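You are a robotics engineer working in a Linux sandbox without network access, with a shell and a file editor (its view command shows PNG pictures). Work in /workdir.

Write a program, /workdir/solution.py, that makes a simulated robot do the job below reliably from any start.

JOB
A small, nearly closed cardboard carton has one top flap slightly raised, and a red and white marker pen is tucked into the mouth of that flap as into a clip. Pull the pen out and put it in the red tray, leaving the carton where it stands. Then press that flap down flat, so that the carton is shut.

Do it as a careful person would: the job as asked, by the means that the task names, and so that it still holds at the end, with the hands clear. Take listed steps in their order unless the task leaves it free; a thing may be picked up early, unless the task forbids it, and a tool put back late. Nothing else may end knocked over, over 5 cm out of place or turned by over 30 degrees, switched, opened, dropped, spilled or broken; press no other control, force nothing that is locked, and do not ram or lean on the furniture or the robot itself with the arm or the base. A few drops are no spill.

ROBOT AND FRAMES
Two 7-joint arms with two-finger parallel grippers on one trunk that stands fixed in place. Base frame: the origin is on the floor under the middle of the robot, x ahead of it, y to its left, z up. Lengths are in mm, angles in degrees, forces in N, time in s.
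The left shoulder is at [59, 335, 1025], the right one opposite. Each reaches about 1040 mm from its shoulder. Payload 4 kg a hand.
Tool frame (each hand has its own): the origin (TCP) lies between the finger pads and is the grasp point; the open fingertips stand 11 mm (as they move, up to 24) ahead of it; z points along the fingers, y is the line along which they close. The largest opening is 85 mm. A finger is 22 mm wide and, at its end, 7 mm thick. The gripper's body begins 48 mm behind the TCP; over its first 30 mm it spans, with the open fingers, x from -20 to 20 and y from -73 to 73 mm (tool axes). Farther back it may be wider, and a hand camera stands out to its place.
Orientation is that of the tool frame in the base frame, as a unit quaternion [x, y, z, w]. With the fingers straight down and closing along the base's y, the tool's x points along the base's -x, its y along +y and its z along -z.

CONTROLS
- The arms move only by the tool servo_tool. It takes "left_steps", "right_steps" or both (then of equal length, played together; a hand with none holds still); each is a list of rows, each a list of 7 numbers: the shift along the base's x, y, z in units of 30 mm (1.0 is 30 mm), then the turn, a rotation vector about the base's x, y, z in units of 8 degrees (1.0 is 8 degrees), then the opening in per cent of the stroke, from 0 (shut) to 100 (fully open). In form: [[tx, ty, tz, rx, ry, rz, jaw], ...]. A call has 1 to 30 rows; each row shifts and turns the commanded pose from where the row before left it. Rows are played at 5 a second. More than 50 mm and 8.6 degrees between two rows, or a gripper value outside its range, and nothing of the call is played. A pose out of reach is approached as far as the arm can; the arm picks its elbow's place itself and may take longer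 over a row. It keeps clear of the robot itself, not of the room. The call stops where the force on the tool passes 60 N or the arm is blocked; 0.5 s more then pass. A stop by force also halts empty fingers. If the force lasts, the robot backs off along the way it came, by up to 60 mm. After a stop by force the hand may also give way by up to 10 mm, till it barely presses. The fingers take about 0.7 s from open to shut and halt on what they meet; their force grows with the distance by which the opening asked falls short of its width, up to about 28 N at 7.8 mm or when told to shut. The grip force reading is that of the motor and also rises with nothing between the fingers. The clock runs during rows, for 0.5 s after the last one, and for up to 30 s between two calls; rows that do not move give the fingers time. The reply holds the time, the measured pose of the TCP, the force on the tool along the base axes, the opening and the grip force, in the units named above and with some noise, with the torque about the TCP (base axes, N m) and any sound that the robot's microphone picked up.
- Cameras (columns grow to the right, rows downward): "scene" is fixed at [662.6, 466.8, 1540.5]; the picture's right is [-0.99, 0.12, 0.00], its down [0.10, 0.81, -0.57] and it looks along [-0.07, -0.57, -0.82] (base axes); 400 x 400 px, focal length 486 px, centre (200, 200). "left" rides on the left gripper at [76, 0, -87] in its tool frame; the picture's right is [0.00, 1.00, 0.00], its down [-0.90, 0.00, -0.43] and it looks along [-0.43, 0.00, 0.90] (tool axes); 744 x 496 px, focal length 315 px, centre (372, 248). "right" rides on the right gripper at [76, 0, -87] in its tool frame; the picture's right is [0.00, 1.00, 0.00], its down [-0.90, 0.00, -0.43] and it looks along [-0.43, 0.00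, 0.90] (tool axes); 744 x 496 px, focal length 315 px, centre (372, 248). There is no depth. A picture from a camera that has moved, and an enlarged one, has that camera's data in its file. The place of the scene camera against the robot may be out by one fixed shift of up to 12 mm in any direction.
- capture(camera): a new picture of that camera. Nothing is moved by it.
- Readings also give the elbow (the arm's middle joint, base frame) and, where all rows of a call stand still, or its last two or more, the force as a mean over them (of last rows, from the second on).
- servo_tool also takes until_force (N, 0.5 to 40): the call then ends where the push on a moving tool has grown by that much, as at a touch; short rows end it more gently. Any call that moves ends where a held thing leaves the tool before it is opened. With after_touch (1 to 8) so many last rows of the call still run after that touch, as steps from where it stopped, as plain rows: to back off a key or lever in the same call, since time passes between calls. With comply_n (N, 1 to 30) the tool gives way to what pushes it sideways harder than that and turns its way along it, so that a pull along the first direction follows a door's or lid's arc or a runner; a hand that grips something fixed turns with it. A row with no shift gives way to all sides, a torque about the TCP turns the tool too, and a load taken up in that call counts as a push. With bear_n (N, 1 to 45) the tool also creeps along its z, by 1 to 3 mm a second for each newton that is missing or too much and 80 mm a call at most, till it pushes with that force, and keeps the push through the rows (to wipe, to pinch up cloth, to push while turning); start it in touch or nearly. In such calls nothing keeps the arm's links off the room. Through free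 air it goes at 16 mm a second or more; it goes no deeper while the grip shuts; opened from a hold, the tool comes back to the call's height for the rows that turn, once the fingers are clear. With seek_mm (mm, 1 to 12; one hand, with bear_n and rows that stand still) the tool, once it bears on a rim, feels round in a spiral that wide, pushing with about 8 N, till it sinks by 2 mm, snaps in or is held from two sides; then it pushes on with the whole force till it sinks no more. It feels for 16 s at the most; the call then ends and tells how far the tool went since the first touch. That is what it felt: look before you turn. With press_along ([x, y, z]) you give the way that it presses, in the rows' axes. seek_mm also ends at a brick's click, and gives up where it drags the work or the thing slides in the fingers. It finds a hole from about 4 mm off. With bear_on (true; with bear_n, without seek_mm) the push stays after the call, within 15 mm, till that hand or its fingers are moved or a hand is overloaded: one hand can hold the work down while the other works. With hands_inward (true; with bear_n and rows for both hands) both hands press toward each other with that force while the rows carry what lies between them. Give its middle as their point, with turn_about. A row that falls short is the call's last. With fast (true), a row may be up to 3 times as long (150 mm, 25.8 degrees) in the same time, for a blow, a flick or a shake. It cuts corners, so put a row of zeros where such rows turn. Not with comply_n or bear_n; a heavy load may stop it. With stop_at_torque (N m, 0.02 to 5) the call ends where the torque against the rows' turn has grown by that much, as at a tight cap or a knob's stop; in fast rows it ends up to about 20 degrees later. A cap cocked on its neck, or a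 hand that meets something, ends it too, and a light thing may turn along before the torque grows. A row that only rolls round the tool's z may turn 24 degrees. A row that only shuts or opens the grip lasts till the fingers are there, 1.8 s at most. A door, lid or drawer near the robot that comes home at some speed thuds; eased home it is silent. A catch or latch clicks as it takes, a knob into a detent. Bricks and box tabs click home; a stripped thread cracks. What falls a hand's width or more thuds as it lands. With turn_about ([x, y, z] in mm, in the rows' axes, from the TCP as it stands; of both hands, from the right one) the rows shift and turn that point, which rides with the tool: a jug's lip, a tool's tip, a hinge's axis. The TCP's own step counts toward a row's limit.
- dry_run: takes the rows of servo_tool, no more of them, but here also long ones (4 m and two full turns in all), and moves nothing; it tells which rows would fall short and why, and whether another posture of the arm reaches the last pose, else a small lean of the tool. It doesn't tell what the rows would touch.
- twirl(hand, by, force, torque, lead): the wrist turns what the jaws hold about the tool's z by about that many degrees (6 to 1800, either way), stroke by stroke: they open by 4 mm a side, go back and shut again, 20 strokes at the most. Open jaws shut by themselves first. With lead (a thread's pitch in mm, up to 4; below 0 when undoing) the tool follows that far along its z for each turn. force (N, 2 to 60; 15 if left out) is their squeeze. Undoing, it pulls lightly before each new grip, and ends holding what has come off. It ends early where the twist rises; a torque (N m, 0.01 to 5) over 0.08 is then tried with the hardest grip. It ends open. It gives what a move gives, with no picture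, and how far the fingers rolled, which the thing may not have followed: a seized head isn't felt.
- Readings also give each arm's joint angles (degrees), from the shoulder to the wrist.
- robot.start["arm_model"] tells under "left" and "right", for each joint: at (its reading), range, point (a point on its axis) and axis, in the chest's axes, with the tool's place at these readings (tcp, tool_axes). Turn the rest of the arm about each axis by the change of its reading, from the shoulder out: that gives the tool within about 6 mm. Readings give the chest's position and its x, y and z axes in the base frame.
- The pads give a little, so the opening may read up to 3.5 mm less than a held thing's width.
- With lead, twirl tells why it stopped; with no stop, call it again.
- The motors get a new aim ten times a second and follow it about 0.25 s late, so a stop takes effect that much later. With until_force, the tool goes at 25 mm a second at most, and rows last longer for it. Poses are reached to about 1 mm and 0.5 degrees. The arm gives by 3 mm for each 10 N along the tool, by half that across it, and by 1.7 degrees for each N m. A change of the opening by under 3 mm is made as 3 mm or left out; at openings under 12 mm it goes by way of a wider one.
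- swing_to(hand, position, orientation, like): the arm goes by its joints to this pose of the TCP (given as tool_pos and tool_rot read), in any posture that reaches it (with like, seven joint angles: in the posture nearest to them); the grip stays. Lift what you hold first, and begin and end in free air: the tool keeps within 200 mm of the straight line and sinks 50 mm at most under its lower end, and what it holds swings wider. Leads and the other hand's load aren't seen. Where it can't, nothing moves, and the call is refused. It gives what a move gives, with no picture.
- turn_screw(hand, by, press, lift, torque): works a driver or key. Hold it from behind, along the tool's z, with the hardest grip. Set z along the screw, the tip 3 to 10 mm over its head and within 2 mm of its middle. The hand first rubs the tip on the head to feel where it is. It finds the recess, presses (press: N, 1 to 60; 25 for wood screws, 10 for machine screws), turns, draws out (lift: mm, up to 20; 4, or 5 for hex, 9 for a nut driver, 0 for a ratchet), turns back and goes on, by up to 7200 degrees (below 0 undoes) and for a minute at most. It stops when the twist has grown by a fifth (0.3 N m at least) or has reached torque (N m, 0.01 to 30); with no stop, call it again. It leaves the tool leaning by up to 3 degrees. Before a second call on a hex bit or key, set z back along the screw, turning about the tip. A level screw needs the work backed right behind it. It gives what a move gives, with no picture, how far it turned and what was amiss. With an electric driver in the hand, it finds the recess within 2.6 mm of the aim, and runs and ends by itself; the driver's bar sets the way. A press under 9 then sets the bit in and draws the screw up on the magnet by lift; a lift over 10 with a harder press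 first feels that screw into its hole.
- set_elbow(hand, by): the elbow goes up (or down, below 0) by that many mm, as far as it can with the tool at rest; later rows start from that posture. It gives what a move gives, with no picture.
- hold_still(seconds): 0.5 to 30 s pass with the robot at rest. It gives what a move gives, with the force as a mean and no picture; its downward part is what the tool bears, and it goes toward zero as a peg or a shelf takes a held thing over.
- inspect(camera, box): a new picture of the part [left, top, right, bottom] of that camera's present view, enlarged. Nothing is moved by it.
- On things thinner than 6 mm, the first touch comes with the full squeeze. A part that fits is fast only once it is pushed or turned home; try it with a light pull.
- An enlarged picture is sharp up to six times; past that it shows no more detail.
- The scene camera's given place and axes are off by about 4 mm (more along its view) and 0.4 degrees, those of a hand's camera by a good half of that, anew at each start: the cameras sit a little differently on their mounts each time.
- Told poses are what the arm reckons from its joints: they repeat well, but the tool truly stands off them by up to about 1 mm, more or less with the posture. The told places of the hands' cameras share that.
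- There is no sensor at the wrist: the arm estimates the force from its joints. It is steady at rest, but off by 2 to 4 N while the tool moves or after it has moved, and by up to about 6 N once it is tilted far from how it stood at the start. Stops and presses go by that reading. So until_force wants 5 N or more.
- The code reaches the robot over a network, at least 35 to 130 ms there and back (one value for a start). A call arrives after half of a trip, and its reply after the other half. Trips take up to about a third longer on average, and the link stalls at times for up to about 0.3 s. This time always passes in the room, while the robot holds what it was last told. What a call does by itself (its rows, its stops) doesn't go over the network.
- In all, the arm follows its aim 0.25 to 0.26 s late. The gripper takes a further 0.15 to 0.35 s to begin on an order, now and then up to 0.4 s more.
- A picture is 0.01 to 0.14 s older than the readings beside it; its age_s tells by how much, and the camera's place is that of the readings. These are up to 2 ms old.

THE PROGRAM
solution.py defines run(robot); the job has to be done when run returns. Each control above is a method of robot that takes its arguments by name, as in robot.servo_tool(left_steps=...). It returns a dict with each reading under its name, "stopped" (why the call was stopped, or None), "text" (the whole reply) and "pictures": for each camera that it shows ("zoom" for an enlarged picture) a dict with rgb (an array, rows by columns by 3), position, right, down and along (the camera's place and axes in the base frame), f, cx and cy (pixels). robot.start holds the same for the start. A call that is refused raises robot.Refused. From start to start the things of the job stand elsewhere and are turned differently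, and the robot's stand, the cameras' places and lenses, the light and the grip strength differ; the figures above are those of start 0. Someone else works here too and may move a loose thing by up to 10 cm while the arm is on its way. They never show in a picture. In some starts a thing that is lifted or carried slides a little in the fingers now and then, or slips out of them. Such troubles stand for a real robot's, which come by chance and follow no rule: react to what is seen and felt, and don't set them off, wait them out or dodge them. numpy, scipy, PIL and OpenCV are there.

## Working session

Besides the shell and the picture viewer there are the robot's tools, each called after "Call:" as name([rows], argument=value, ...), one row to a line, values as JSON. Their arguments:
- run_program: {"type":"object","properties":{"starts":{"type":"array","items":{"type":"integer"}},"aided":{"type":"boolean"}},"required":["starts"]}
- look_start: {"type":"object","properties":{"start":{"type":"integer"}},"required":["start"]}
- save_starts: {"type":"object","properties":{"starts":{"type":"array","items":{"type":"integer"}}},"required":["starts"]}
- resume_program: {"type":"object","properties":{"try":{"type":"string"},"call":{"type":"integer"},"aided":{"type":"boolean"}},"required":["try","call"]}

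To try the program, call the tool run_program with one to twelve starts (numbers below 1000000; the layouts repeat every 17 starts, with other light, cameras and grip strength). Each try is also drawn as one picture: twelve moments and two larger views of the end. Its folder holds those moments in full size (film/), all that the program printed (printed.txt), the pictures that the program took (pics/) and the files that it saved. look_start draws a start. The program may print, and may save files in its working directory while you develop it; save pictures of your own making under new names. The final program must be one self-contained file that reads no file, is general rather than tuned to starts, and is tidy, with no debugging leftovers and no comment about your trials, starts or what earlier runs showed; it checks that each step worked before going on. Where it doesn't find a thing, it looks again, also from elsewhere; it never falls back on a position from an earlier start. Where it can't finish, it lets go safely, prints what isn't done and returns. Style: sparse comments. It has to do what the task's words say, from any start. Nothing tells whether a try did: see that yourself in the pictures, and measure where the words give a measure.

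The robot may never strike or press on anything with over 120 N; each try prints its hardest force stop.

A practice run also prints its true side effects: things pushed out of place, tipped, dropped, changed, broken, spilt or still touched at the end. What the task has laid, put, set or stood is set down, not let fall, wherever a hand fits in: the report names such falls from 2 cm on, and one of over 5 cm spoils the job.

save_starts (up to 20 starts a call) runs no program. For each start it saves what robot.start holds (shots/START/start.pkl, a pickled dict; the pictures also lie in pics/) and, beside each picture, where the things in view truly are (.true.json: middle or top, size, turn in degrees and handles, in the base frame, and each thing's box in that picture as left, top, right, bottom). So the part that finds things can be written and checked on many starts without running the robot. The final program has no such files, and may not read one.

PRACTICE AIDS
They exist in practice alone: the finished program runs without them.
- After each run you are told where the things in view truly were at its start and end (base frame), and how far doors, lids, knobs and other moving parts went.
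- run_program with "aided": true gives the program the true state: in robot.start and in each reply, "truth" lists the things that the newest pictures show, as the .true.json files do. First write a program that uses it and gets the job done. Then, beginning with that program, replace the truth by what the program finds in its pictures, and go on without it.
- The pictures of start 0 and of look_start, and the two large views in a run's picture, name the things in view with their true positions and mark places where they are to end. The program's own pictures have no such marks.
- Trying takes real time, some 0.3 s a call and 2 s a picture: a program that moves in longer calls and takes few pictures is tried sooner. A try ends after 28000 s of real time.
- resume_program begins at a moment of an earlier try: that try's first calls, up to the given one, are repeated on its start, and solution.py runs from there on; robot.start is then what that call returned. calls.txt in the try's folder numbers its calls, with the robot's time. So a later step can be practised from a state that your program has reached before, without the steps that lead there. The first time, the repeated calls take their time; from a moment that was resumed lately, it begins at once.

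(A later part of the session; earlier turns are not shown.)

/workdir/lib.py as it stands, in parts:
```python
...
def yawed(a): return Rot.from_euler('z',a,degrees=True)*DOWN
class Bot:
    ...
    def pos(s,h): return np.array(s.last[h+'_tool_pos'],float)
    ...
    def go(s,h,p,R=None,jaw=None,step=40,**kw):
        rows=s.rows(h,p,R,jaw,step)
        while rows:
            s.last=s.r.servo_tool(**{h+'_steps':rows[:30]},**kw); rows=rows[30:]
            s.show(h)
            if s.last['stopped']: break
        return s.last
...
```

View /workdir/runs/002_start0/film.png

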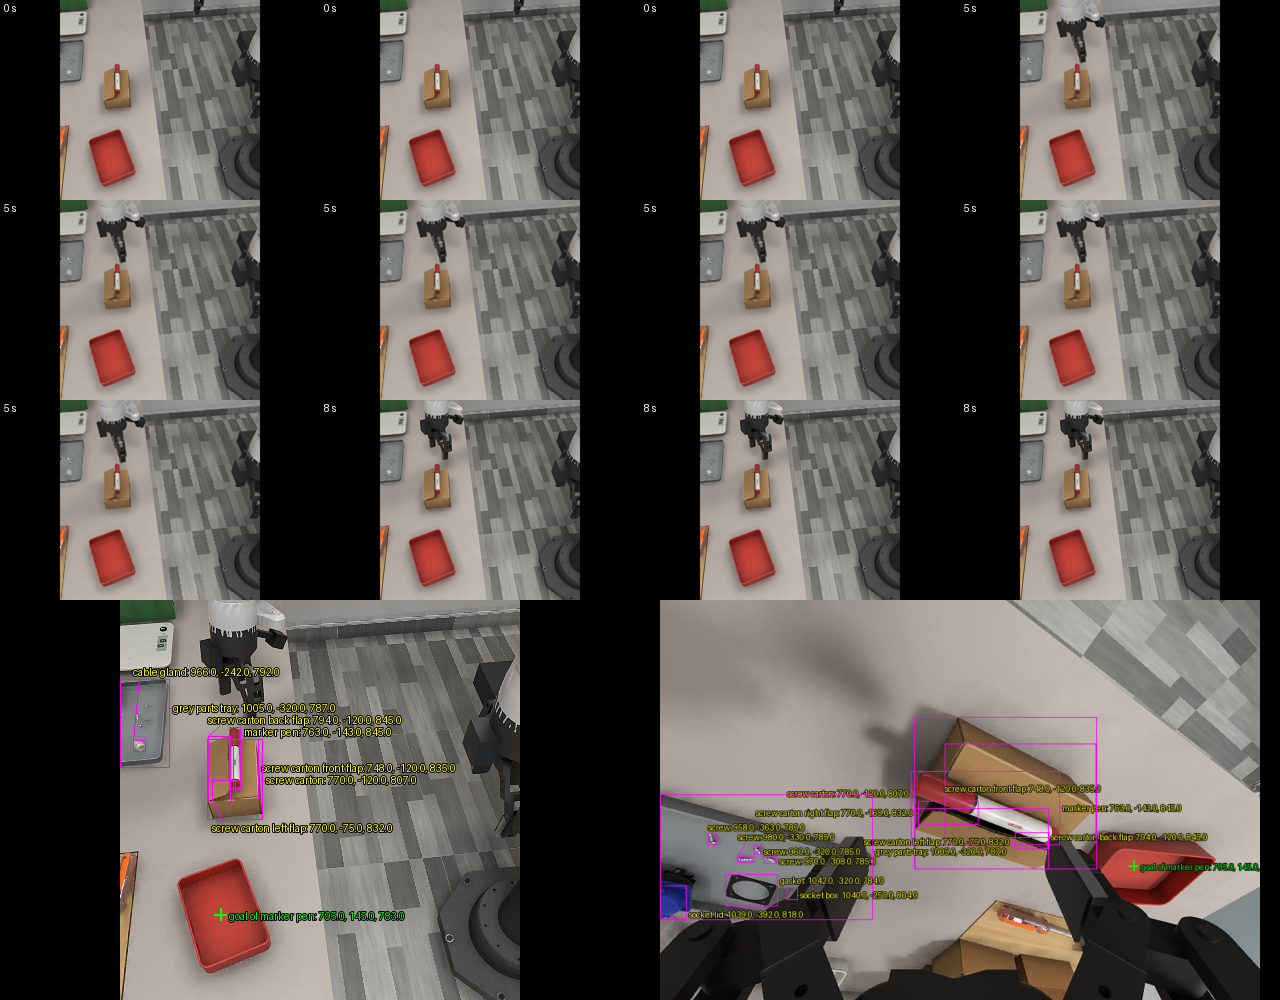

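View /workdir/runs/002_start0/pics/004_right.png

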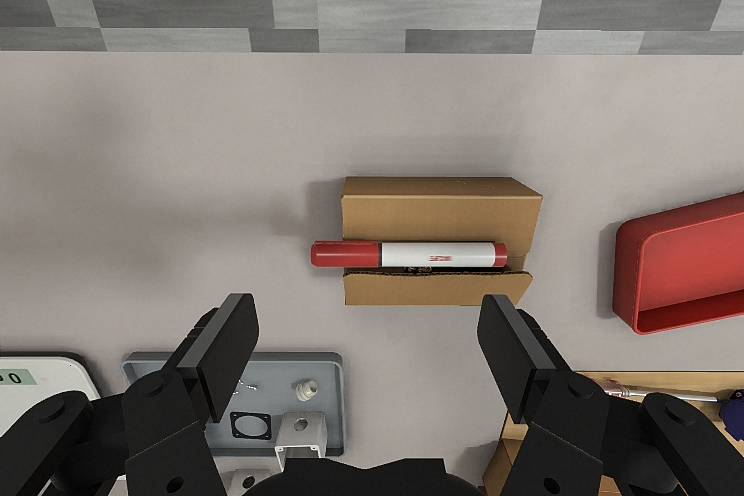

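View /workdir/runs/002_start0/pics/010_zoom.png

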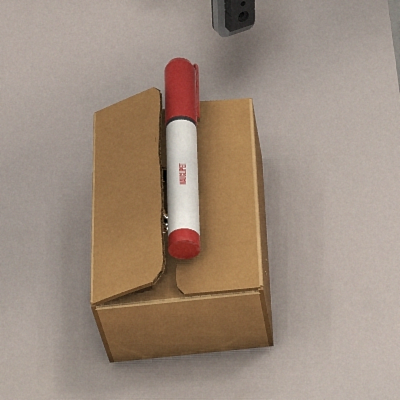

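```bash
cd /workdir; cat >> lib.py <<'EOF'
def truth(b,name):
    for t in b.last.get('truth',[]):
        if t['name']==name: return t
def RX(a): return Rot.from_euler('x',a,degrees=True)
def RY(a): return Rot.from_euler('y',a,degrees=True)
def rep(robot,cam='scene',box=None):
    r=robot.capture(camera=cam) if box is None else robot.inspect(camera=cam,box=box)
    T=r.get('truth',[])
    if isinstance(T,dict): T=T.get('things',T)
    for t in T:
        if t['name'] in('marker pen','screw carton','screw carton back flap','screw carton front flap'): print('   ',t['name'],t.get('centre'),t.get('yaw'),t.get('tilt'),t.get('now'))
EOF
cat lib.py > solution.py; cat >> solution.py <<'EOF'
def run(robot):
    b=Bot(robot)
    R=RY(-20)*RX(10)*yawed(-90)
    z=R.apply([0,0,1]); print(z)
    g=np.array([763,-205,845.])-17*z
    b.go('right',g-120*z,R,jaw=100); rep(robot,'right')
    b.go('right',g-40*z,R,jaw=45); rep(robot,'right')
    b.go('right',g,R,step=8,until_force=8); rep(robot,'right')
    b.go('right',g,R,jaw=0); rep(robot,'right'); rep(robot,'scene',[70,110,170,230])
    print(b.last['text'])
    for k in range(1,4):
        b.go('right',g+[0,-12*k,1],R,step=4); rep(robot,'scene',[60,70,180,230])
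    b.go('right',g+[0,-125,3],R,step=10); rep(robot,'scene',[60,70,180,230])
    b.go('right',g+[-20,-125,50],R,step=10); rep(robot,'right'); rep(robot,'scene',[60,70,180,230])
EOF
```

```text
(no output)
```

Call:
run_program(starts=[0], aided=true)

```text
start 0: the program ran to its end; ended at 17 s after 20 calls; force stops 0; side effects: marker is still touched; picture: runs/003_start0/film.png
truly, at the start (base frame, mm): marker pen middle [763.0, -143.0, 845.0], turned -90.0 degrees; red reject tray top [795.0, 145.0, 783.0], turned 106.0 degrees; screw carton back flap middle [794.0, -120.0, 845.0], turned to -65.0 degrees (shut -90.0, open 0.0); screw carton front flap middle [748.0, -120.0, 835.0], turned to -90.0 degrees (shut -90.0, open 5.0); screw carton right flap middle [770.0, -165.0, 832.0], turned to -90.0 degrees (shut -90.0, open 13.0); screw carton middle [770.0, -120.0, 807.0], turned -90.0 degrees; screw carton left flap middle [770.0, -75.0, 832.0], turned to -90.0 degrees (shut -90.0, open 0.0)
truly, at the end (base frame, mm): marker pen middle [743.0, -267.0, 896.0], turned -90.0 degrees; red reject tray top [795.0, 145.0, 783.0], turned 106.0 degrees; screw carton back flap middle [794.0, -120.0, 845.0], turned to -65.0 degrees (shut -90.0, open 0.0); screw carton right flap middle [770.0, -166.0, 832.0], turned to -90.0 degrees (shut -90.0, open 13.0); screw carton front flap middle [748.0, -120.0, 835.0], turned to -90.0 degrees (shut -90.0, open 5.0); screw middle [782.0, -145.0, 787.0], turned 53.0 degrees; screw middle [777.0, -139.0, 788.0], turned -100.0 degrees; screw carton middle [770.0, -120.0, 807.0], turned -90.0 degrees; screw middle [960.0, -320.0, 785.0], turned -87.0 degrees; screw middle [958.0, -363.0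, 785.0], turned 88.0 degrees; screw middle [970.0, -308.0, 785.0], turned 158.0 degrees; screw carton left flap middle [770.0, -75.0, 832.0], turned to -90.0 degrees (shut -90.0, open 0.0); screw middle [980.0, -330.0, 785.0], turned -2.0 degrees; cable gland middle [966.0, -242.0, 792.0], turned 125.0 degrees; grey parts tray middle [1005.0, -320.0, 787.0], turned -90.0 degrees; socket lid middle [1039.0, -392.0, 818.0], turned to -0.0 degrees (shut 0.0, open 115.0)
truly, parts that move: screw carton back flap turns from -90 (shut) to 0 (open) degrees: -65 at the start, -65 to -65 on the way, -65 at the end; screw carton front flap turns from -90 (shut) to 5 (open) degrees: -90 at the start, -90 to -90 on the way, -90 at the end; screw carton right flap turns from -90 (shut) to 13 (open) degrees: -90 at the start, -90 to -90 on the way, -90 at the end; screw carton left flap turns from -90 (shut) to 0 (open) degrees: -90 at the start, -90 to -90 on the way, -90 at the end; socket lid turns from 0 (shut) to 115 (open) degrees: -0 at the start, -0 to -0 on the way, -0 at the end
joint angles: [-15.7, 23.4, -60.6, 83.7, 20.4, 84.6, 135.4]
left_elbow: [213.9, 381.8, 1413.0]
right_tool_pos: [757.0, -208.6, 861.0]
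right_tool_rot: [0.685, 0.702, 0.184, 0.062]
right_ft_force: [0.1, 1.9, 0.2]
right_moment: [0.05, 0.05, -0.31]
right_grip_width: 19.1
right_finger_force: 28.1
right_joint angles: [-10.9, 55.5, -38.0, 68.0, 33.6, 44.7, 63.8]
right_elbow: [397.0, -400.9, 1266.8]
right joints allow a turn about the tool's z of: [290.0, -130.0]
chest position: [-0.1, 0.1, 1024.7]
chest axes: [[1.0, 0.0, 0.0], [0.0, 1.0, 0.0], [0.0, 0.0, 1.0]]
9.6 right [757.0, -220.5, 860.9] [0.682, 0.705, 0.184, 0.061] F [0.6, 1.9, 0.1] w 19.1 27.8 None [] []
    marker pen [762.0, -155.0, 845.0] -89.0 1 None
    screw carton back flap [794.0, -120.0, 845.0] None None -65.0
    screw carton front flap [748.0, -120.0, 835.0] None None -90.0
    screw carton [770.0, -120.0, 807.0] -90.0 0 None
10.8 right [758.4, -231.7, 861.7] [0.682, 0.705, 0.184, 0.061] F [0.7, 1.5, 0.6] w 19.1 27.5 None [] []
    marker pen [763.0, -166.0, 846.0] -89.0 1 None
    screw carton back flap [794.0, -120.0, 845.0] None None -65.0
    screw carton front flap [748.0, -120.0, 835.0] None None -90.0
    screw carton [770.0, -120.0, 807.0] -90.0 0 None
12.2 right [757.1, -243.4, 862.3] [0.684, 0.704, 0.18, 0.064] F [1.3, 0.9, 0.4] w 19.1 28.0 None [] []
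    marker pen [762.0, -178.0, 846.0] -90.0 1 None
    screw carton back flap [794.0, -120.0, 845.0] None None -65.0
    screw carton front flap [748.0, -120.0, 835.0] None None -90.0
    screw carton [770.0, -120.0, 807.0] -90.0 0 None
14.6 right [756.4, -334.3, 863.5] [0.682, 0.705, 0.185, 0.06] F [0.6, 2.1, -0.4] w 19.1 27.8 None [] []
    marker pen [761.0, -268.0, 848.0] -89.0 1 None
    screw carton back flap [794.0, -120.0, 845.0] None None -65.0
    screw carton front flap [748.0, -120.0, 835.0] None None -90.0
    screw carton [770.0, -120.0, 807.0] -90.0 0 None
16.4 right [737.1, -332.8, 911.2] [0.685, 0.702, 0.183, 0.062] F [0.4, 2.4, 0.6] w 19.1 26.9 None [] []
    marker pen [742.0, -267.0, 896.0] -90.0 1 None
    screw carton back flap [794.0, -120.0, 845.0] None None -65.0
    screw carton front flap [748.0, -120.0, 835.0] None None -90.0
    screw carton [770.0, -120.0, 807.0] -90.0 0 None
    marker pen [743.0, -267.0, 896.0] -90.0 1 None
    screw carton back flap [794.0, -120.0, 845.0] None None -65.0
    screw carton front flap [748.0, -120.0, 835.0] None None -90.0
    screw carton [770.0, -120.0, 807.0] -90.0 0 None
```

```bash
cd /workdir; head -30 runs/003_start0/printed.txt; ls runs/003_start0/pics/*.png; cat > mont.py <<'EOF'
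import sys
from PIL import Image, ImageDraw
out=sys.argv[1]; cols=int(sys.argv[2]); H=int(sys.argv[3]); fs=sys.argv[4:]
ims=[Image.open(f).convert('RGB') for f in fs]
ims=[i.resize((int(i.width*H/i.height),H),Image.LANCZOS) for i in ims]
W=max(i.width for i in ims)
M=Image.new('RGB',(W*cols,H*((len(ims)+cols-1)//cols)))
for k,i in enumerate(ims):
    ImageDraw.Draw(i).text((3,3),'/'.join(fs[k].split('/')[-3::2]),fill=(255,255,0)); M.paste(i,(W*(k%cols),H*(k//cols)))
M.save(out)
EOF
python3 mont.py m.png 2 496 runs/003_start0/pics/00[2-9]_right.png runs/003_start0/pics/01*_right.png runs/003_start0/pics/02*_right.png runs/003_start0/pics/010_zoom.png
```

```text
[ 0.33682409  0.17364818 -0.92541658]
3.1 right [717.4, -228.4, 972.9] [0.683, 0.705, 0.184, 0.061] F [0.3, 1.8, 0.6] w 85.1 0.0 None [] []
    marker pen [763.0, -143.0, 845.0] -90.0 0 None
    screw carton back flap [794.0, -120.0, 845.0] None None -65.0
    screw carton front flap [748.0, -120.0, 835.0] None None -90.0
    screw carton [770.0, -120.0, 807.0] -90.0 0 None
4.8 right [743.5, -215.3, 896.7] [0.682, 0.706, 0.18, 0.063] F [0.2, 1.9, 0.5] w 38.4 0.0 None [] []
    marker pen [763.0, -143.0, 845.0] -90.0 0 None
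    screw carton back flap [794.0, -120.0, 845.0] None None -65.0
    screw carton front flap [748.0, -120.0, 835.0] None None -90.0
    screw carton [770.0, -120.0, 807.0] -90.0 0 None
7.0 right [757.5, -207.0, 861.1] [0.682, 0.705, 0.184, 0.061] F [0.4, 1.9, -1.2] w 38.4 0.1 None [] []
    marker pen [763.0, -143.0, 845.0] -90.0 0 None
    screw carton back flap [794.0, -120.0, 845.0] None None -65.0
    screw carton front flap [748.0, -120.0, 835.0] None None -90.0
    screw carton [770.0, -120.0, 807.0] -90.0 0 None
8.3 right [757.0, -208.6, 861.0] [0.685, 0.702, 0.184, 0.062] F [0.1, 1.9, 0.2] w 19.1 28.1 None [] []
    marker pen [763.0, -143.0, 845.0] -90.0 1 None
    screw carton back flap [794.0, -120.0, 845.0] None None -65.0
    screw carton front flap [748.0, -120.0, 835.0] None None -90.0
    screw carton [770.0, -120.0, 807.0] -90.0 0 None
    marker pen [763.0, -143.0, 845.0] -90.0 1 None
    screw carton back flap [794.0, -120.0, 845.0] None None -65.0
    screw carton front flap [748.0, -120.0, 835.0] None None -90.0
    screw carton [770.0, -120.0, 807.0] -90.0 0 None
time: 8.3
left_tool_pos: [432.2, 157.7, 1076.1]
left_tool_rot: [0.0, 1.0, 0.0, 0.0]
left_ft_force: [-0.5, 0.0, 1.6]
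left_moment: [-0.09, -0.19, 0.0]
runs/003_start0/pics/000_left.png
runs/003_start0/pics/000_right.png
runs/003_start0/pics/000_scene.png
runs/003_start0/pics/002_right.png
runs/003_start0/pics/004_right.png
runs/003_start0/pics/007_right.png
runs/003_start0/pics/009_right.png
runs/003_start0/pics/010_zoom.png
runs/003_start0/pics/012_zoom.png
runs/003_start0/pics/014_zoom.png
runs/003_start0/pics/017_zoom.png
runs/003_start0/pics/019_zoom.png
runs/003_start0/pics/021_right.png
runs/003_start0/pics/022_zoom.pngTraceback (most recent call last):
  File "/workdir/mont.py", line 4, in <module>
    ims=[Image.open(f).convert('RGB') for f in fs]
         ~~~~~~~~~~^^^
    fp = builtins.open(filename, "rb")
FileNotFoundError: [Errno 2] No such file or directory: 'runs/003_start0/pics/01*_right.png'
```

View /workdir/m.png

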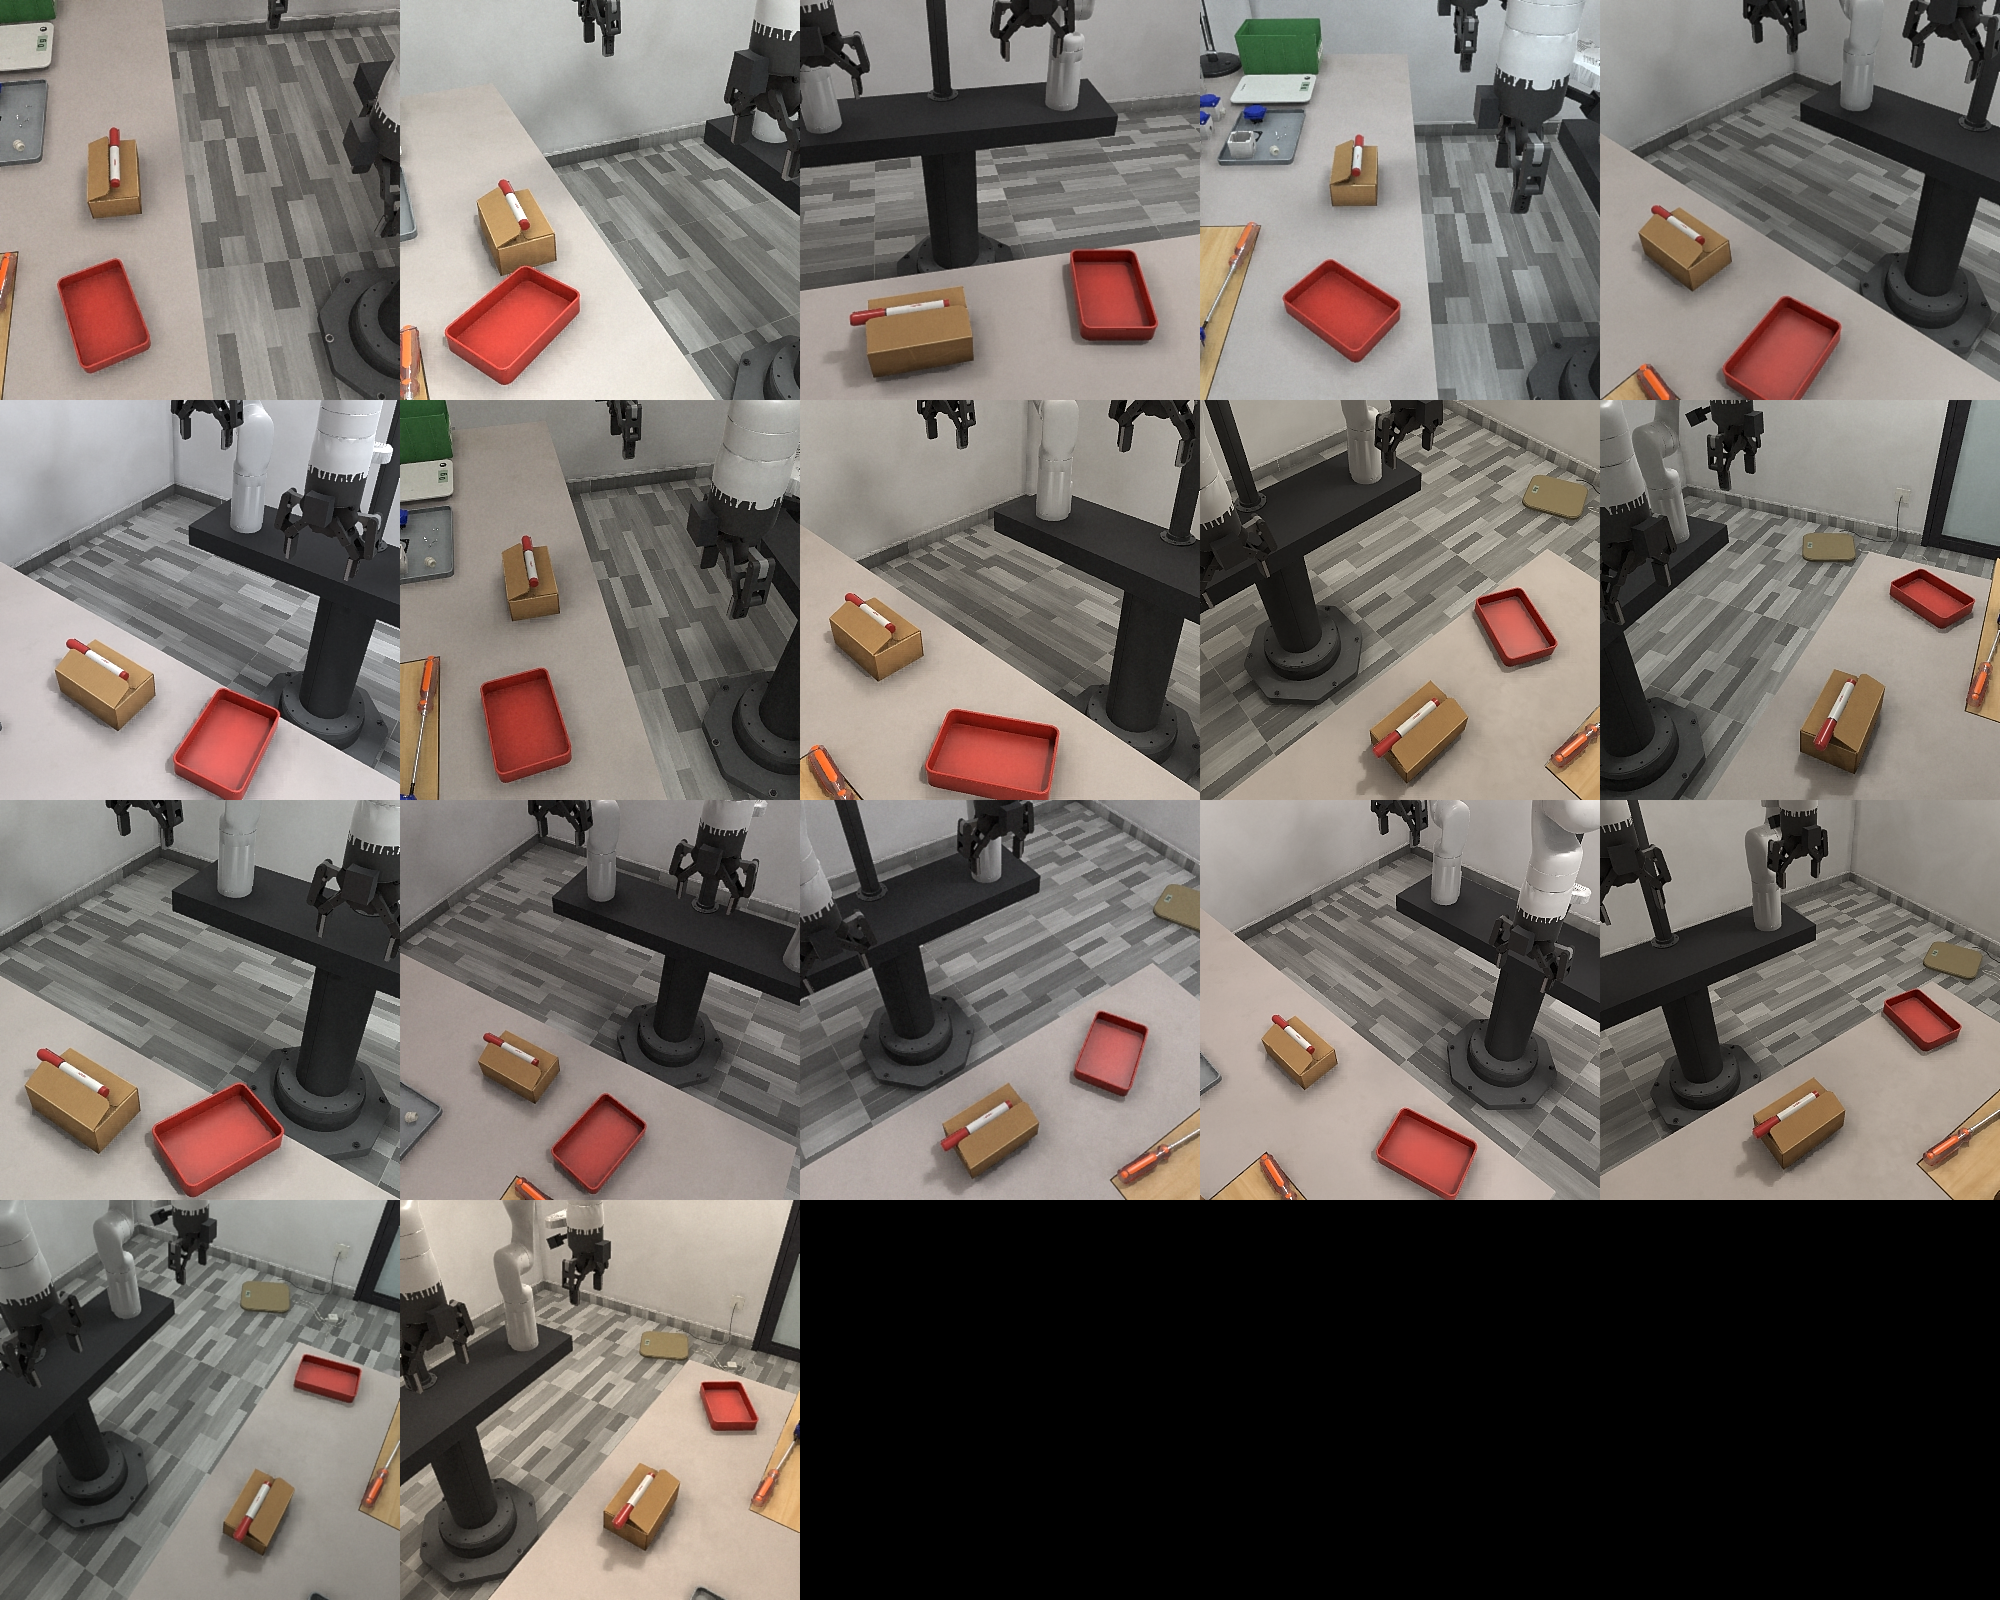

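```bash
cd /workdir; P=runs/003_start0/pics; python3 mont.py m.png 2 420 $P/002_right.png $P/004_right.png $P/009_right.png $P/021_right.png $P/010_zoom.png $P/022_zoom.png
```

```text
(no output)
```

View /workdir/m.png

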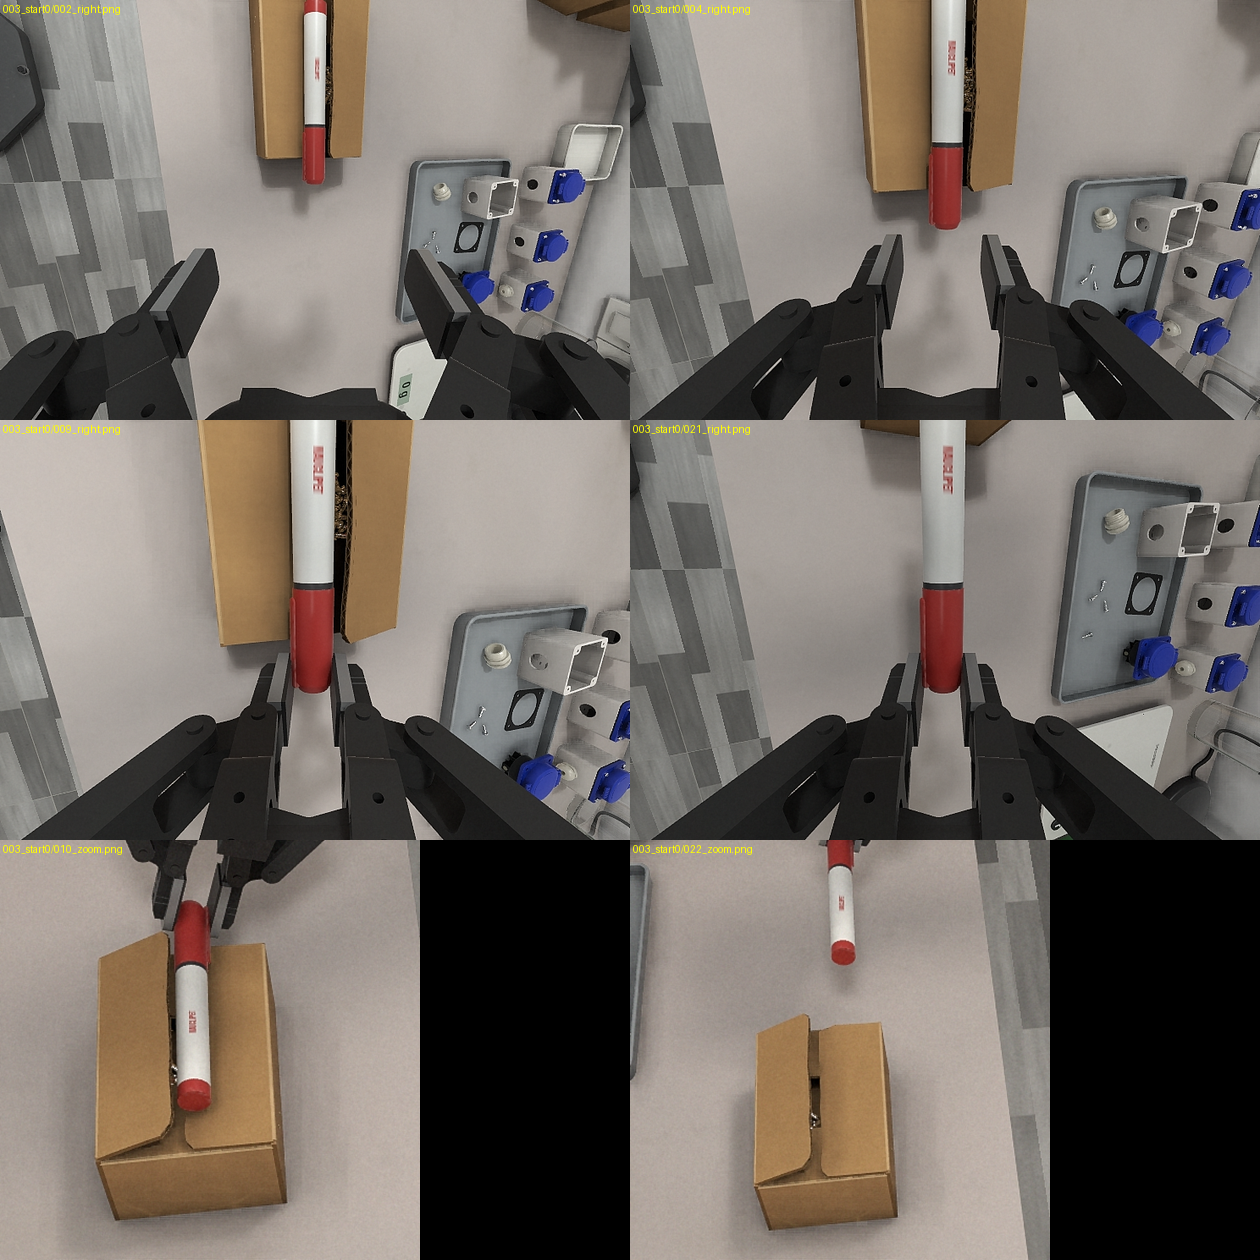

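```bash
cd /workdir; cat lib.py > solution.py; cat >> solution.py <<'EOF'
def run(robot):
    b=Bot(robot); b.jaw['right']=0
    R=Rot.from_euler('z',16,degrees=True)*RY(-20)*RX(10)*yawed(-90)
    z=R.apply([0,0,1]); u=np.array([np.cos(np.radians(106)),np.sin(np.radians(106)),0])
    g=np.array([795,145,792.])-u*57-17*z
    b.go('right',b.pos('right')+[0,0,15])
    b.go('right',g+[0,0,110],R); rep(robot,'right')
    b.go('right',g+[0,0,35],R); rep(robot,'right')
    b.go('right',g-[0,0,3],R,step=3,until_force=6); rep(robot,'right'); rep(robot,'scene',[40,240,180,380])
    b.go('right',b.pos('right')+[0,0,1],jaw=36); rep(robot,'right')
    b.go('right',b.pos('right')+[0,0,120]); rep(robot,'right')
    R=RY(-20)*yawed(-90); z=R.apply([0,0,1])
    p=np.array([783,-120,836.])-24*z
    b.go('right',p+[0,0,60],R,jaw=0); rep(robot,'right')
    b.go('right',p+[0,0,22],R); rep(robot,'right')
    for dz in (15,10,6,3):
        b.go('right',p+[0,0,dz],R,step=3,until_force=8); rep(robot,'scene',[70,110,170,230])
    b.go('right',p+[0,0,-6],R,step=2,until_force=6); rep(robot,'scene',[70,110,170,230]); print(b.last['text'])
    b.go('right',p+[0,0,40],R,step=10); rep(robot,'right'); rep(robot,'scene',[70,110,170,230])
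    robot.hold_still(seconds=10); rep(robot,'scene',[70,110,170,230])
EOF
```

```text
(no output)
```

Call:
resume_program(try="runs/003_start0", call=18, aided=true)

```text
start 0: the program ran to its end; ended at 54 s after 31 calls; force stops 0; side effects: none; picture: runs/004_start0/film.png
truly, at the start (base frame, mm): marker pen middle [763.0, -143.0, 845.0], turned -90.0 degrees; red reject tray top [795.0, 145.0, 783.0], turned 106.0 degrees; screw carton back flap middle [794.0, -120.0, 845.0], turned to -65.0 degrees (shut -90.0, open 0.0); screw carton front flap middle [748.0, -120.0, 835.0], turned to -90.0 degrees (shut -90.0, open 5.0); screw carton right flap middle [770.0, -165.0, 832.0], turned to -90.0 degrees (shut -90.0, open 13.0); screw carton middle [770.0, -120.0, 807.0], turned -90.0 degrees; screw carton left flap middle [770.0, -75.0, 832.0], turned to -90.0 degrees (shut -90.0, open 0.0)
truly, at the end (base frame, mm): marker pen middle [818.0, 153.0, 791.0], turned -71.0 degrees; red reject tray top [795.0, 145.0, 783.0], turned 106.0 degrees; screw carton back flap middle [792.0, -120.0, 835.0], turned to -90.0 degrees (shut -90.0, open 0.0); screw carton front flap middle [748.0, -120.0, 835.0], turned to -90.0 degrees (shut -90.0, open 5.0); screw carton left flap middle [770.0, -75.0, 832.0], turned to -90.0 degrees (shut -90.0, open 0.0); screw carton middle [770.0, -120.0, 807.0], turned -90.0 degrees; cable gland middle [966.0, -242.0, 792.0], turned 125.0 degrees; red reject tray middle [795.0, 145.0, 795.0], turned 106.0 degrees; cross-head screwdriver middle [970.0, 134.0, 792.0], turned -96.0 degrees; screw middle [970.0, -308.0, 785.0], turned 158.0 degrees; socket box middle [1040.0, -250.0, 804.0],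 turned -87.0 degrees; grey parts tray middle [1005.0, -320.0, 787.0], turned -90.0 degrees; gasket middle [1042.0, -320.0, 784.0], turned -96.0 degrees; socket lid middle [1039.0, -392.0, 818.0], turned to -0.0 degrees (shut 0.0, open 115.0); screw middle [1146.0, -221.0, 826.0], turned -90.0 degrees; lidded socket middle [1041.0, -392.0, 801.0], turned -90.0 degrees
truly, parts that move: screw carton back flap turns from -90 (shut) to 0 (open) degrees: -65 at the start, -90 to -65 on the way, -90 at the end; screw carton front flap turns from -90 (shut) to 5 (open) degrees: -90 at the start, -90 to -90 on the way, -90 at the end; screw carton right flap turns from -90 (shut) to 13 (open) degrees: -90 at the start, -90 to -90 on the way, -90 at the end; screw carton left flap turns from -90 (shut) to 0 (open) degrees: -90 at the start, -90 to -90 on the way, -90 at the end; socket lid turns from 0 (shut) to 115 (open) degrees: -0 at the start, -0 to -0 on the way, -0 at the end; gasket carton front flap turns from -90 (shut) to 8 (open) degrees: 8 at the start, 8 to 8 on the way, 8 at the end; gasket carton right flap turns from -90 (shut) to 0 (open) degrees: 0 at the start, 0 to 0 on the way, 0 at the end; gland carton front flap turns from -90 (shut) to 11 (open) degrees: 11 at the start, 11 to 11 on the way, 11 at the end

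    marker pen [818.0, 153.0, 791.0] -71.0 145 None
    screw carton back flap [792.0, -120.0, 836.0] None None -87.0
    screw carton front flap [748.0, -120.0, 835.0] None None -90.0
    screw carton [770.0, -120.0, 807.0] -90.0 0 None
41.9 right [774.5, -120.1, 859.8] [0.698, 0.695, 0.122, 0.121] F [-0.3, 1.3, 3.1] w 0.0 22.4 stopped in row 5 (right hand): the force on the tool changed by as much as was asked; the commanded pose now lies on the row's line, as far along as the tool got [] ['heard: thud']
    marker pen [818.0, 153.0, 791.0] -71.0 145 None
    screw carton back flap [792.0, -120.0, 835.0] None None -90.0
    screw carton front flap [748.0, -120.0, 835.0] None None -90.0
    screw carton [770.0, -120.0, 807.0] -90.0 0 None
time: 41.9
left_tool_pos: [432.1, 157.7, 1076.1]
left_tool_rot: [0.0, 1.0, 0.0, 0.0]
left_ft_force: [0.3, 0.6, 1.8]
left_moment: [-0.07, -0.04, 0.04]
left_grip_width: 85.1
left_finger_force: 0.1
left_joint angles: [-15.8, 23.4, -60.6, 83.7, 20.3, 84.6, 135.4]
left_elbow: [213.9, 381.8, 1413.0]
right_tool_pos: [774.5, -120.1, 859.8]
right_tool_rot: [0.698, 0.695, 0.122, 0.121]
right_ft_force: [-0.3, 1.3, 3.1]
right_moment: [-0.2, 0.09, -0.21]
right_grip_width: 0.0
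right_finger_force: 22.4
right_joint angles: [19.3, 56.2, 1.1, 53.8, 6.9, 51.4, 67.4]
right_elbow: [392.1, -220.1, 1259.1]
right joints allow a turn about the tool's z of: [270.0, -120.0]
chest position: [-0.1, 0.1, 1024.7]
chest axes: [[1.0, 0.0, 0.0], [0.0, 1.0, 0.0], [0.0, 0.0, 1.0]]
heard: thud
stopped in row 5 (right hand): the force on the tool changed by as much as was asked; the commanded pose now lies on the row's line, as far along as the tool got
43.3 right [774.9, -119.8, 897.8] [0.695, 0.697, 0.125, 0.124] F [-0.4, 1.1, -0.5] w 0.0 23.1 None [] []
    marker pen [818.0, 153.0, 791.0] -71.0 145 None
    screw carton back flap [792.0, -120.0, 835.0] None None -90.0
    screw carton front flap [748.0, -120.0, 835.0] None None -90.0
    screw carton [770.0, -120.0, 807.0] -90.0 0 None
    marker pen [818.0, 153.0, 791.0] -71.0 145 None
    screw carton back flap [792.0, -120.0, 835.0] None None -90.0
    screw carton front flap [748.0, -120.0, 835.0] None None -90.0
    screw carton [770.0, -120.0, 807.0] -90.0 0 None
    marker pen [818.0, 153.0, 791.0] -71.0 145 None
    screw carton back flap [792.0, -120.0, 835.0] None None -90.0
    screw carton front flap [748.0, -120.0, 835.0] None None -90.0
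    screw carton [770.0, -120.0, 807.0] -90.0 0 None
```

```bash
cd /workdir; grep -v -e "front flap" -e "^left" -e "screw carton \[" runs/004_start0/printed.txt | head -40 | cut -c1-220; P=runs/004_start0/pics; ls $P/*.png
```

```text
17.2 right [737.3, -332.4, 925.8] [0.685, 0.703, 0.184, 0.061] F [0.7, 0.6, 0.1] w 19.1 28.2 None [] []
20.9 right [797.5, 40.2, 920.1] [0.589, 0.785, 0.189, 0.041] F [0.5, 0.6, 1.4] w 19.1 28.1 None [] []
    marker pen [786.0, 105.0, 904.0] -75.0 1 None
    screw carton back flap [794.0, -120.0, 845.0] None None -65.0
22.4 right [799.4, 59.2, 884.8] [0.586, 0.786, 0.193, 0.039] F [0.3, -0.2, 1.2] w 19.1 27.3 None [] []
    marker pen [787.0, 124.0, 869.0] -75.0 1 None
    screw carton back flap [794.0, -120.0, 845.0] None None -65.0
28.5 right [801.1, 79.7, 819.8] [0.58, 0.791, 0.193, 0.041] F [0.3, 1.1, -0.4] w 19.1 27.9 None [] []
    marker pen [788.0, 144.0, 804.0] -74.0 1 None
    screw carton back flap [794.0, -120.0, 845.0] None None -65.0
    marker pen [788.0, 144.0, 804.0] -74.0 1 None
    screw carton back flap [794.0, -120.0, 845.0] None None -65.0
30.6 right [801.2, 80.2, 821.3] [0.579, 0.791, 0.194, 0.04] F [-0.1, 0.7, 0.6] w 30.8 0.1 None [] []
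    marker pen [818.0, 153.0, 791.0] -71.0 145 None
    screw carton back flap [794.0, -120.0, 845.0] None None -65.0
32.8 right [799.9, 78.9, 850.1] [0.578, 0.79, 0.197, 0.041] F [-0.8, 0.7, 1.0] w 30.8 0.1 None [] []
    marker pen [818.0, 153.0, 791.0] -71.0 145 None
    screw carton back flap [794.0, -120.0, 845.0] None None -65.0
35.0 right [774.3, -120.2, 918.7] [0.696, 0.697, 0.125, 0.122] F [-0.1, 0.9, 0.7] w 0.0 22.6 None [] []
    marker pen [818.0, 153.0, 791.0] -71.0 145 None
    screw carton back flap [794.0, -120.0, 845.0] None None -65.0
36.0 right [774.5, -120.0, 880.1] [0.696, 0.698, 0.119, 0.122] F [0.1, 1.3, -0.1] w 0.0 22.1 None [] []
    marker pen [818.0, 153.0, 791.0] -71.0 145 None
    screw carton back flap [794.0, -120.0, 844.0] None None -66.4
37.3 right [775.4, -119.4, 873.3] [0.698, 0.694, 0.124, 0.124] F [-0.2, 2.5, 1.1] w 0.0 22.7 None [] []
    marker pen [818.0, 153.0, 791.0] -71.0 145 None
    screw carton back flap [793.0, -120.0, 843.0] None None -69.7
38.3 right [775.4, -120.0, 869.2] [0.695, 0.697, 0.125, 0.125] F [0.3, 1.8, 1.3] w 0.0 22.7 None [] []
    marker pen [818.0, 153.0, 791.0] -71.0 145 None
    screw carton back flap [793.0, -120.0, 841.0] None None -75.5
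39.4 right [774.5, -120.5, 864.3] [0.696, 0.698, 0.122, 0.121] F [-0.6, 2.3, 1.7] w 0.0 22.2 None [] []
    marker pen [818.0, 153.0, 791.0] -71.0 145 None
    screw carton back flap [792.0, -120.0, 838.0] None None -83.5
40.2 right [774.6, -119.1, 862.2] [0.698, 0.695, 0.122, 0.121] F [0.3, 2.0, 1.4] w 0.0 22.7 None [] []
    marker pen [818.0, 153.0, 791.0] -71.0 145 None
    screw carton back flap [792.0, -120.0, 836.0] None None -87.0
41.9 right [774.5, -120.1, 859.8] [0.698, 0.695, 0.122, 0.121] F [-0.3, 1.3, 3.1] w 0.0 22.4 stopped in row 5 (right hand): the force on the tool changed by as much as was asked; the commanded pose now lies on the row's 
    marker pen [818.0, 153.0, 791.0] -71.0 145 None
    screw carton back flap [792.0, -120.0, 835.0] None None -90.0
time: 41.9
runs/004_start0/pics/025_right.png
runs/004_start0/pics/027_right.png
runs/004_start0/pics/030_right.png
runs/004_start0/pics/031_zoom.png
runs/004_start0/pics/033_right.png
runs/004_start0/pics/035_right.png
runs/004_start0/pics/038_right.png
runs/004_start0/pics/040_right.png
runs/004_start0/pics/042_zoom.png
runs/004_start0/pics/044_zoom.png
runs/004_start0/pics/046_zoom.png
runs/004_start0/pics/049_zoom.png
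runs/004_start0/pics/051_zoom.png
runs/004_start0/pics/053_right.png
runs/004_start0/pics/054_zoom.png
runs/004_start0/pics/057_zoom.png
```

```bash
cd /workdir; P=runs/004_start0/pics; python3 mont.py m.png 2 420 $P/025_right.png $P/030_right.png $P/038_right.png $P/053_right.png $P/031_zoom.png $P/057_zoom.png
```

```text
(no output)
```

View /workdir/m.png

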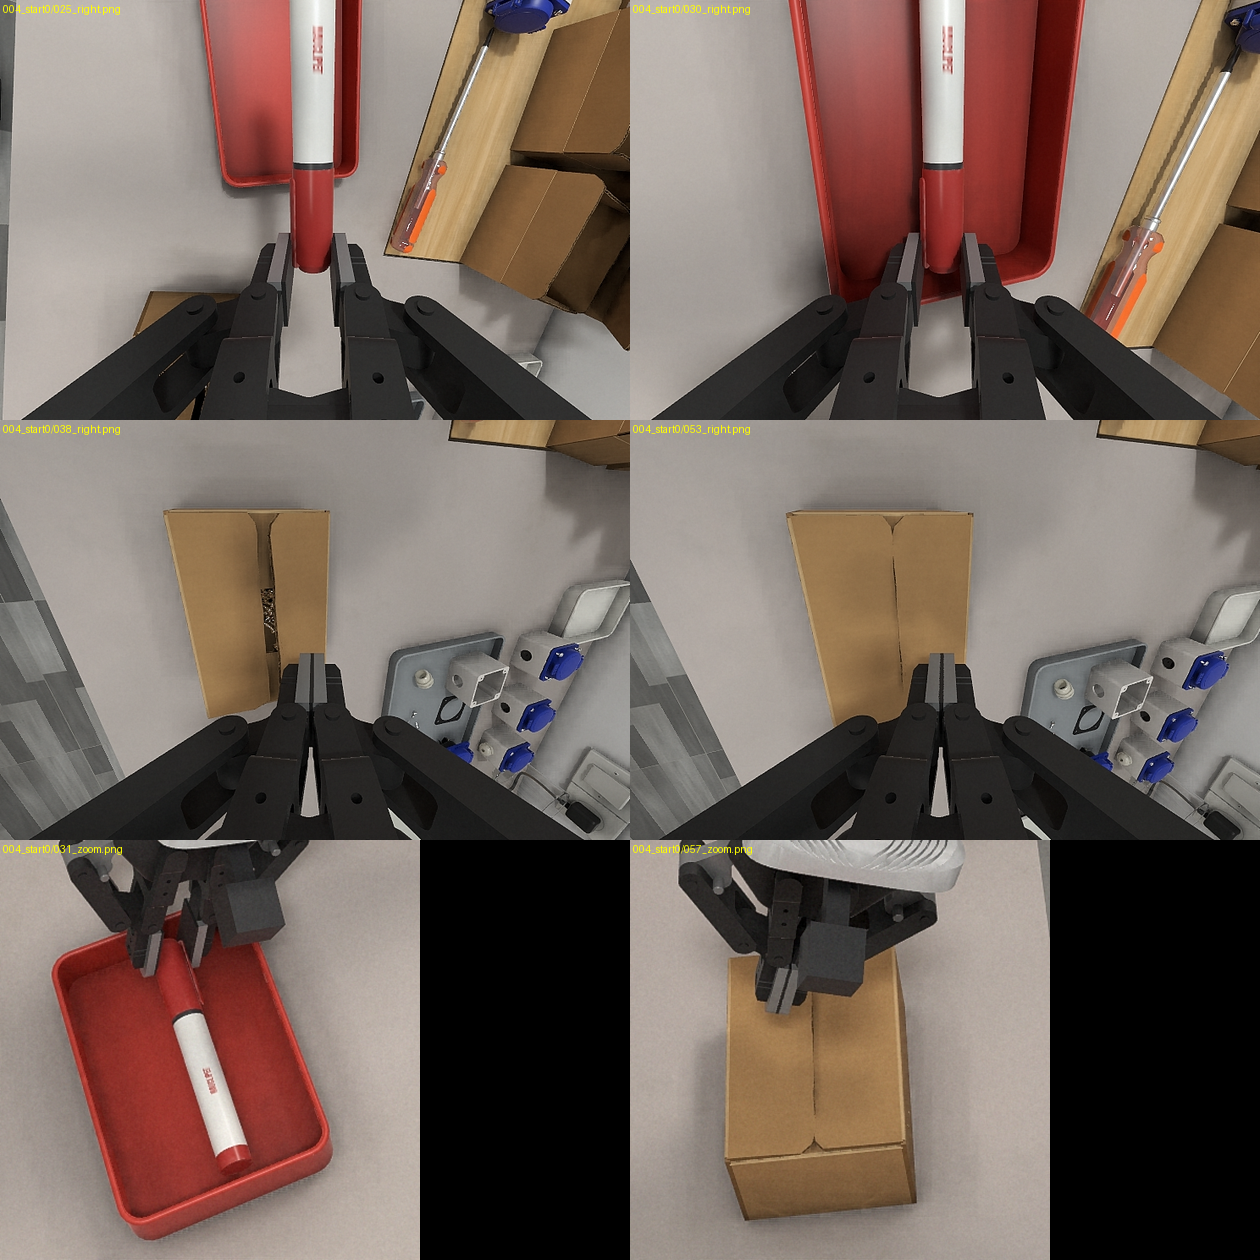

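```bash
cd /workdir; cat > motion.py <<'EOF'
import numpy as np
from scipy.spatial.transform import Rotation as Rot
UP = np.array([0.0, 0.0, 1.0])
HANDS = ("left", "right")
def unit(v):
    return v / np.linalg.norm(v, axis=-1, keepdims=True)
def wrap(a):
    return (a + 180.0) % 360.0 - 180.0
def lean_of(z):
    axis = np.cross(-UP, z)
    s = np.linalg.norm(axis, axis=-1, keepdims=True)
    return axis / np.maximum(s, 1e-9) * np.arctan2(s, -z[..., 2:])
def attitude(lean, heading):
    return (Rot.from_rotvec(lean) * Rot.from_euler("xz", [180, heading], degrees=True)).as_matrix()
def heading_of(R):
    x = Rot.from_rotvec(-lean_of(R[..., 2])).apply(R[..., 0])
    return np.degrees(np.arctan2(x[..., 1], x[..., 0]))
class Arms:
    def __init__(self, robot):
        self.robot = robot
        self.now = robot.start
        self.aim = {h: self.pose(h) for h in HANDS}
        self.jaw = {h: 100.0 for h in HANDS}
        self.shoulder, self.spin = {}, {}
        for h in HANDS:
            m = robot.start["arm_model"][h]
            self.shoulder[h] = np.array(robot.start["chest position"]) + np.array(m["point"][1]) @ np.array(robot.start["chest axes"])
            self.spin[h] = np.sign(np.dot(m["axis"][6], m["tool_axes"][2]))
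    def pose(self, h):
        return np.array(self.now[h + "_tool_pos"], float), Rot.from_quat(self.now[h + "_tool_rot"]).as_matrix()
    def bearing(self, h, p):
        d = p - self.shoulder[h]
        return np.degrees(np.arctan2(d[..., 1], d[..., 0]))
    def rows(self, h, p1, R1, step):
        p0, R0 = self.aim[h]
        mid = self.bearing(h, p0) - self.spin[h] * self.now[h + "_joint angles"][6]
        h0 = mid + wrap(heading_of(R0) - mid)
        h1 = self.bearing(h, p1) + wrap(heading_of(R1) - self.bearing(h, p1))
        l0, l1 = lean_of(R0[:, 2]), lean_of(R1[:, 2])
        turn = np.hypot(h1 - h0, np.degrees(np.linalg.norm(l1 - l0)))
        n = int(max(1, np.ceil(np.linalg.norm(p1 - p0) / step), np.ceil(turn / 7.5)))
        out, R = [], R0
        for t in np.arange(1, n + 1) / n:
            Rn = attitude(l0 + t * (l1 - l0), h0 + t * (h1 - h0))
            out.append([*((p1 - p0) / n / 30), *(Rot.from_matrix(Rn @ R.T).as_rotvec(degrees=True) / 8), self.jaw[h]])
            R = Rn
        return out
    def move(self, h, p, R=None, jaw=None, step=40, **kw):
        R = self.aim[h][1] if R is None else R
        p = np.array(p, float)
        if jaw is not None: self.jaw[h] = jaw
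        rows = self.rows(h, p, R, step)
        for i in range(0, len(rows), 30):
            self.now = self.robot.servo_tool(**{h + "_steps": rows[i:i + 30]}, **kw)
            if self.now["stopped"]: break
        ok = not self.now["stopped"] and np.linalg.norm(self.pose(h)[0] - p) < 4
        self.aim[h] = (p, R) if ok else self.pose(h)
        L = self.now
        print(L['time'], h, ok, np.round(p,1), L[h+'_tool_pos'], L[h+'_joint angles'], L[h+'_ft_force'], L[h+'_grip_width'], L['stopped'], [l for l in L['text'].split('\n') if 'heard' in l or 'reach' in l or 'clear' in l])
        return ok
EOF
cat motion.py > solution.py; cat >> solution.py <<'EOF'
import pickle
def run(robot):
    A=Arms(robot); log=[]
    def snap(c,tag,box=None):
        r=robot.capture(camera=c) if box is None else robot.inspect(camera=c,box=box)
        pic=list(r['pictures'].values())[0]
        log.append(dict(tag=tag,cam=c,pic=pic,truth=r['truth'],pose={h:A.pose(h) for h in HANDS},w={h:A.now[h+'_grip_width'] for h in HANDS}))
        return {t['name']:t for t in r['truth']}
    lean=np.radians([0,-30,0])
    T={t['name']:t for t in robot.start['truth']}
    A.move('left',[700,230,1010],attitude(lean,0))
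    A.move('right',[700,-200,1010],attitude(lean,0))
    T.update(snap('left','survey')); T.update(snap('right','survey')); snap('scene','survey')
    c=np.array(T['marker pen']['centre'])
    A.move('right',c+[-30,-30,75],attitude(lean,0)); T.update(snap('right','near'))
    c=np.array(T['marker pen']['centre'])
    R=attitude(np.radians([0,-20,0]),90)
    A.move('right',c+[0,-62,0]-R[:,2]*75,R); snap('right','pre')
    R=attitude(np.radians([0,-20,0]),-90)
    A.move('right',c+[0,-62,0]-R[:,2]*75,R); snap('right','pre2')
    t=T['red reject tray']; t=np.array(t.get('top') or t['centre'])
    A.move('left',[t[0]-30,t[1],920],attitude(lean,0)); snap('left','tray')
    pickle.dump(log,open('log.pkl','wb'))
EOF
```

```text
(no output)
```

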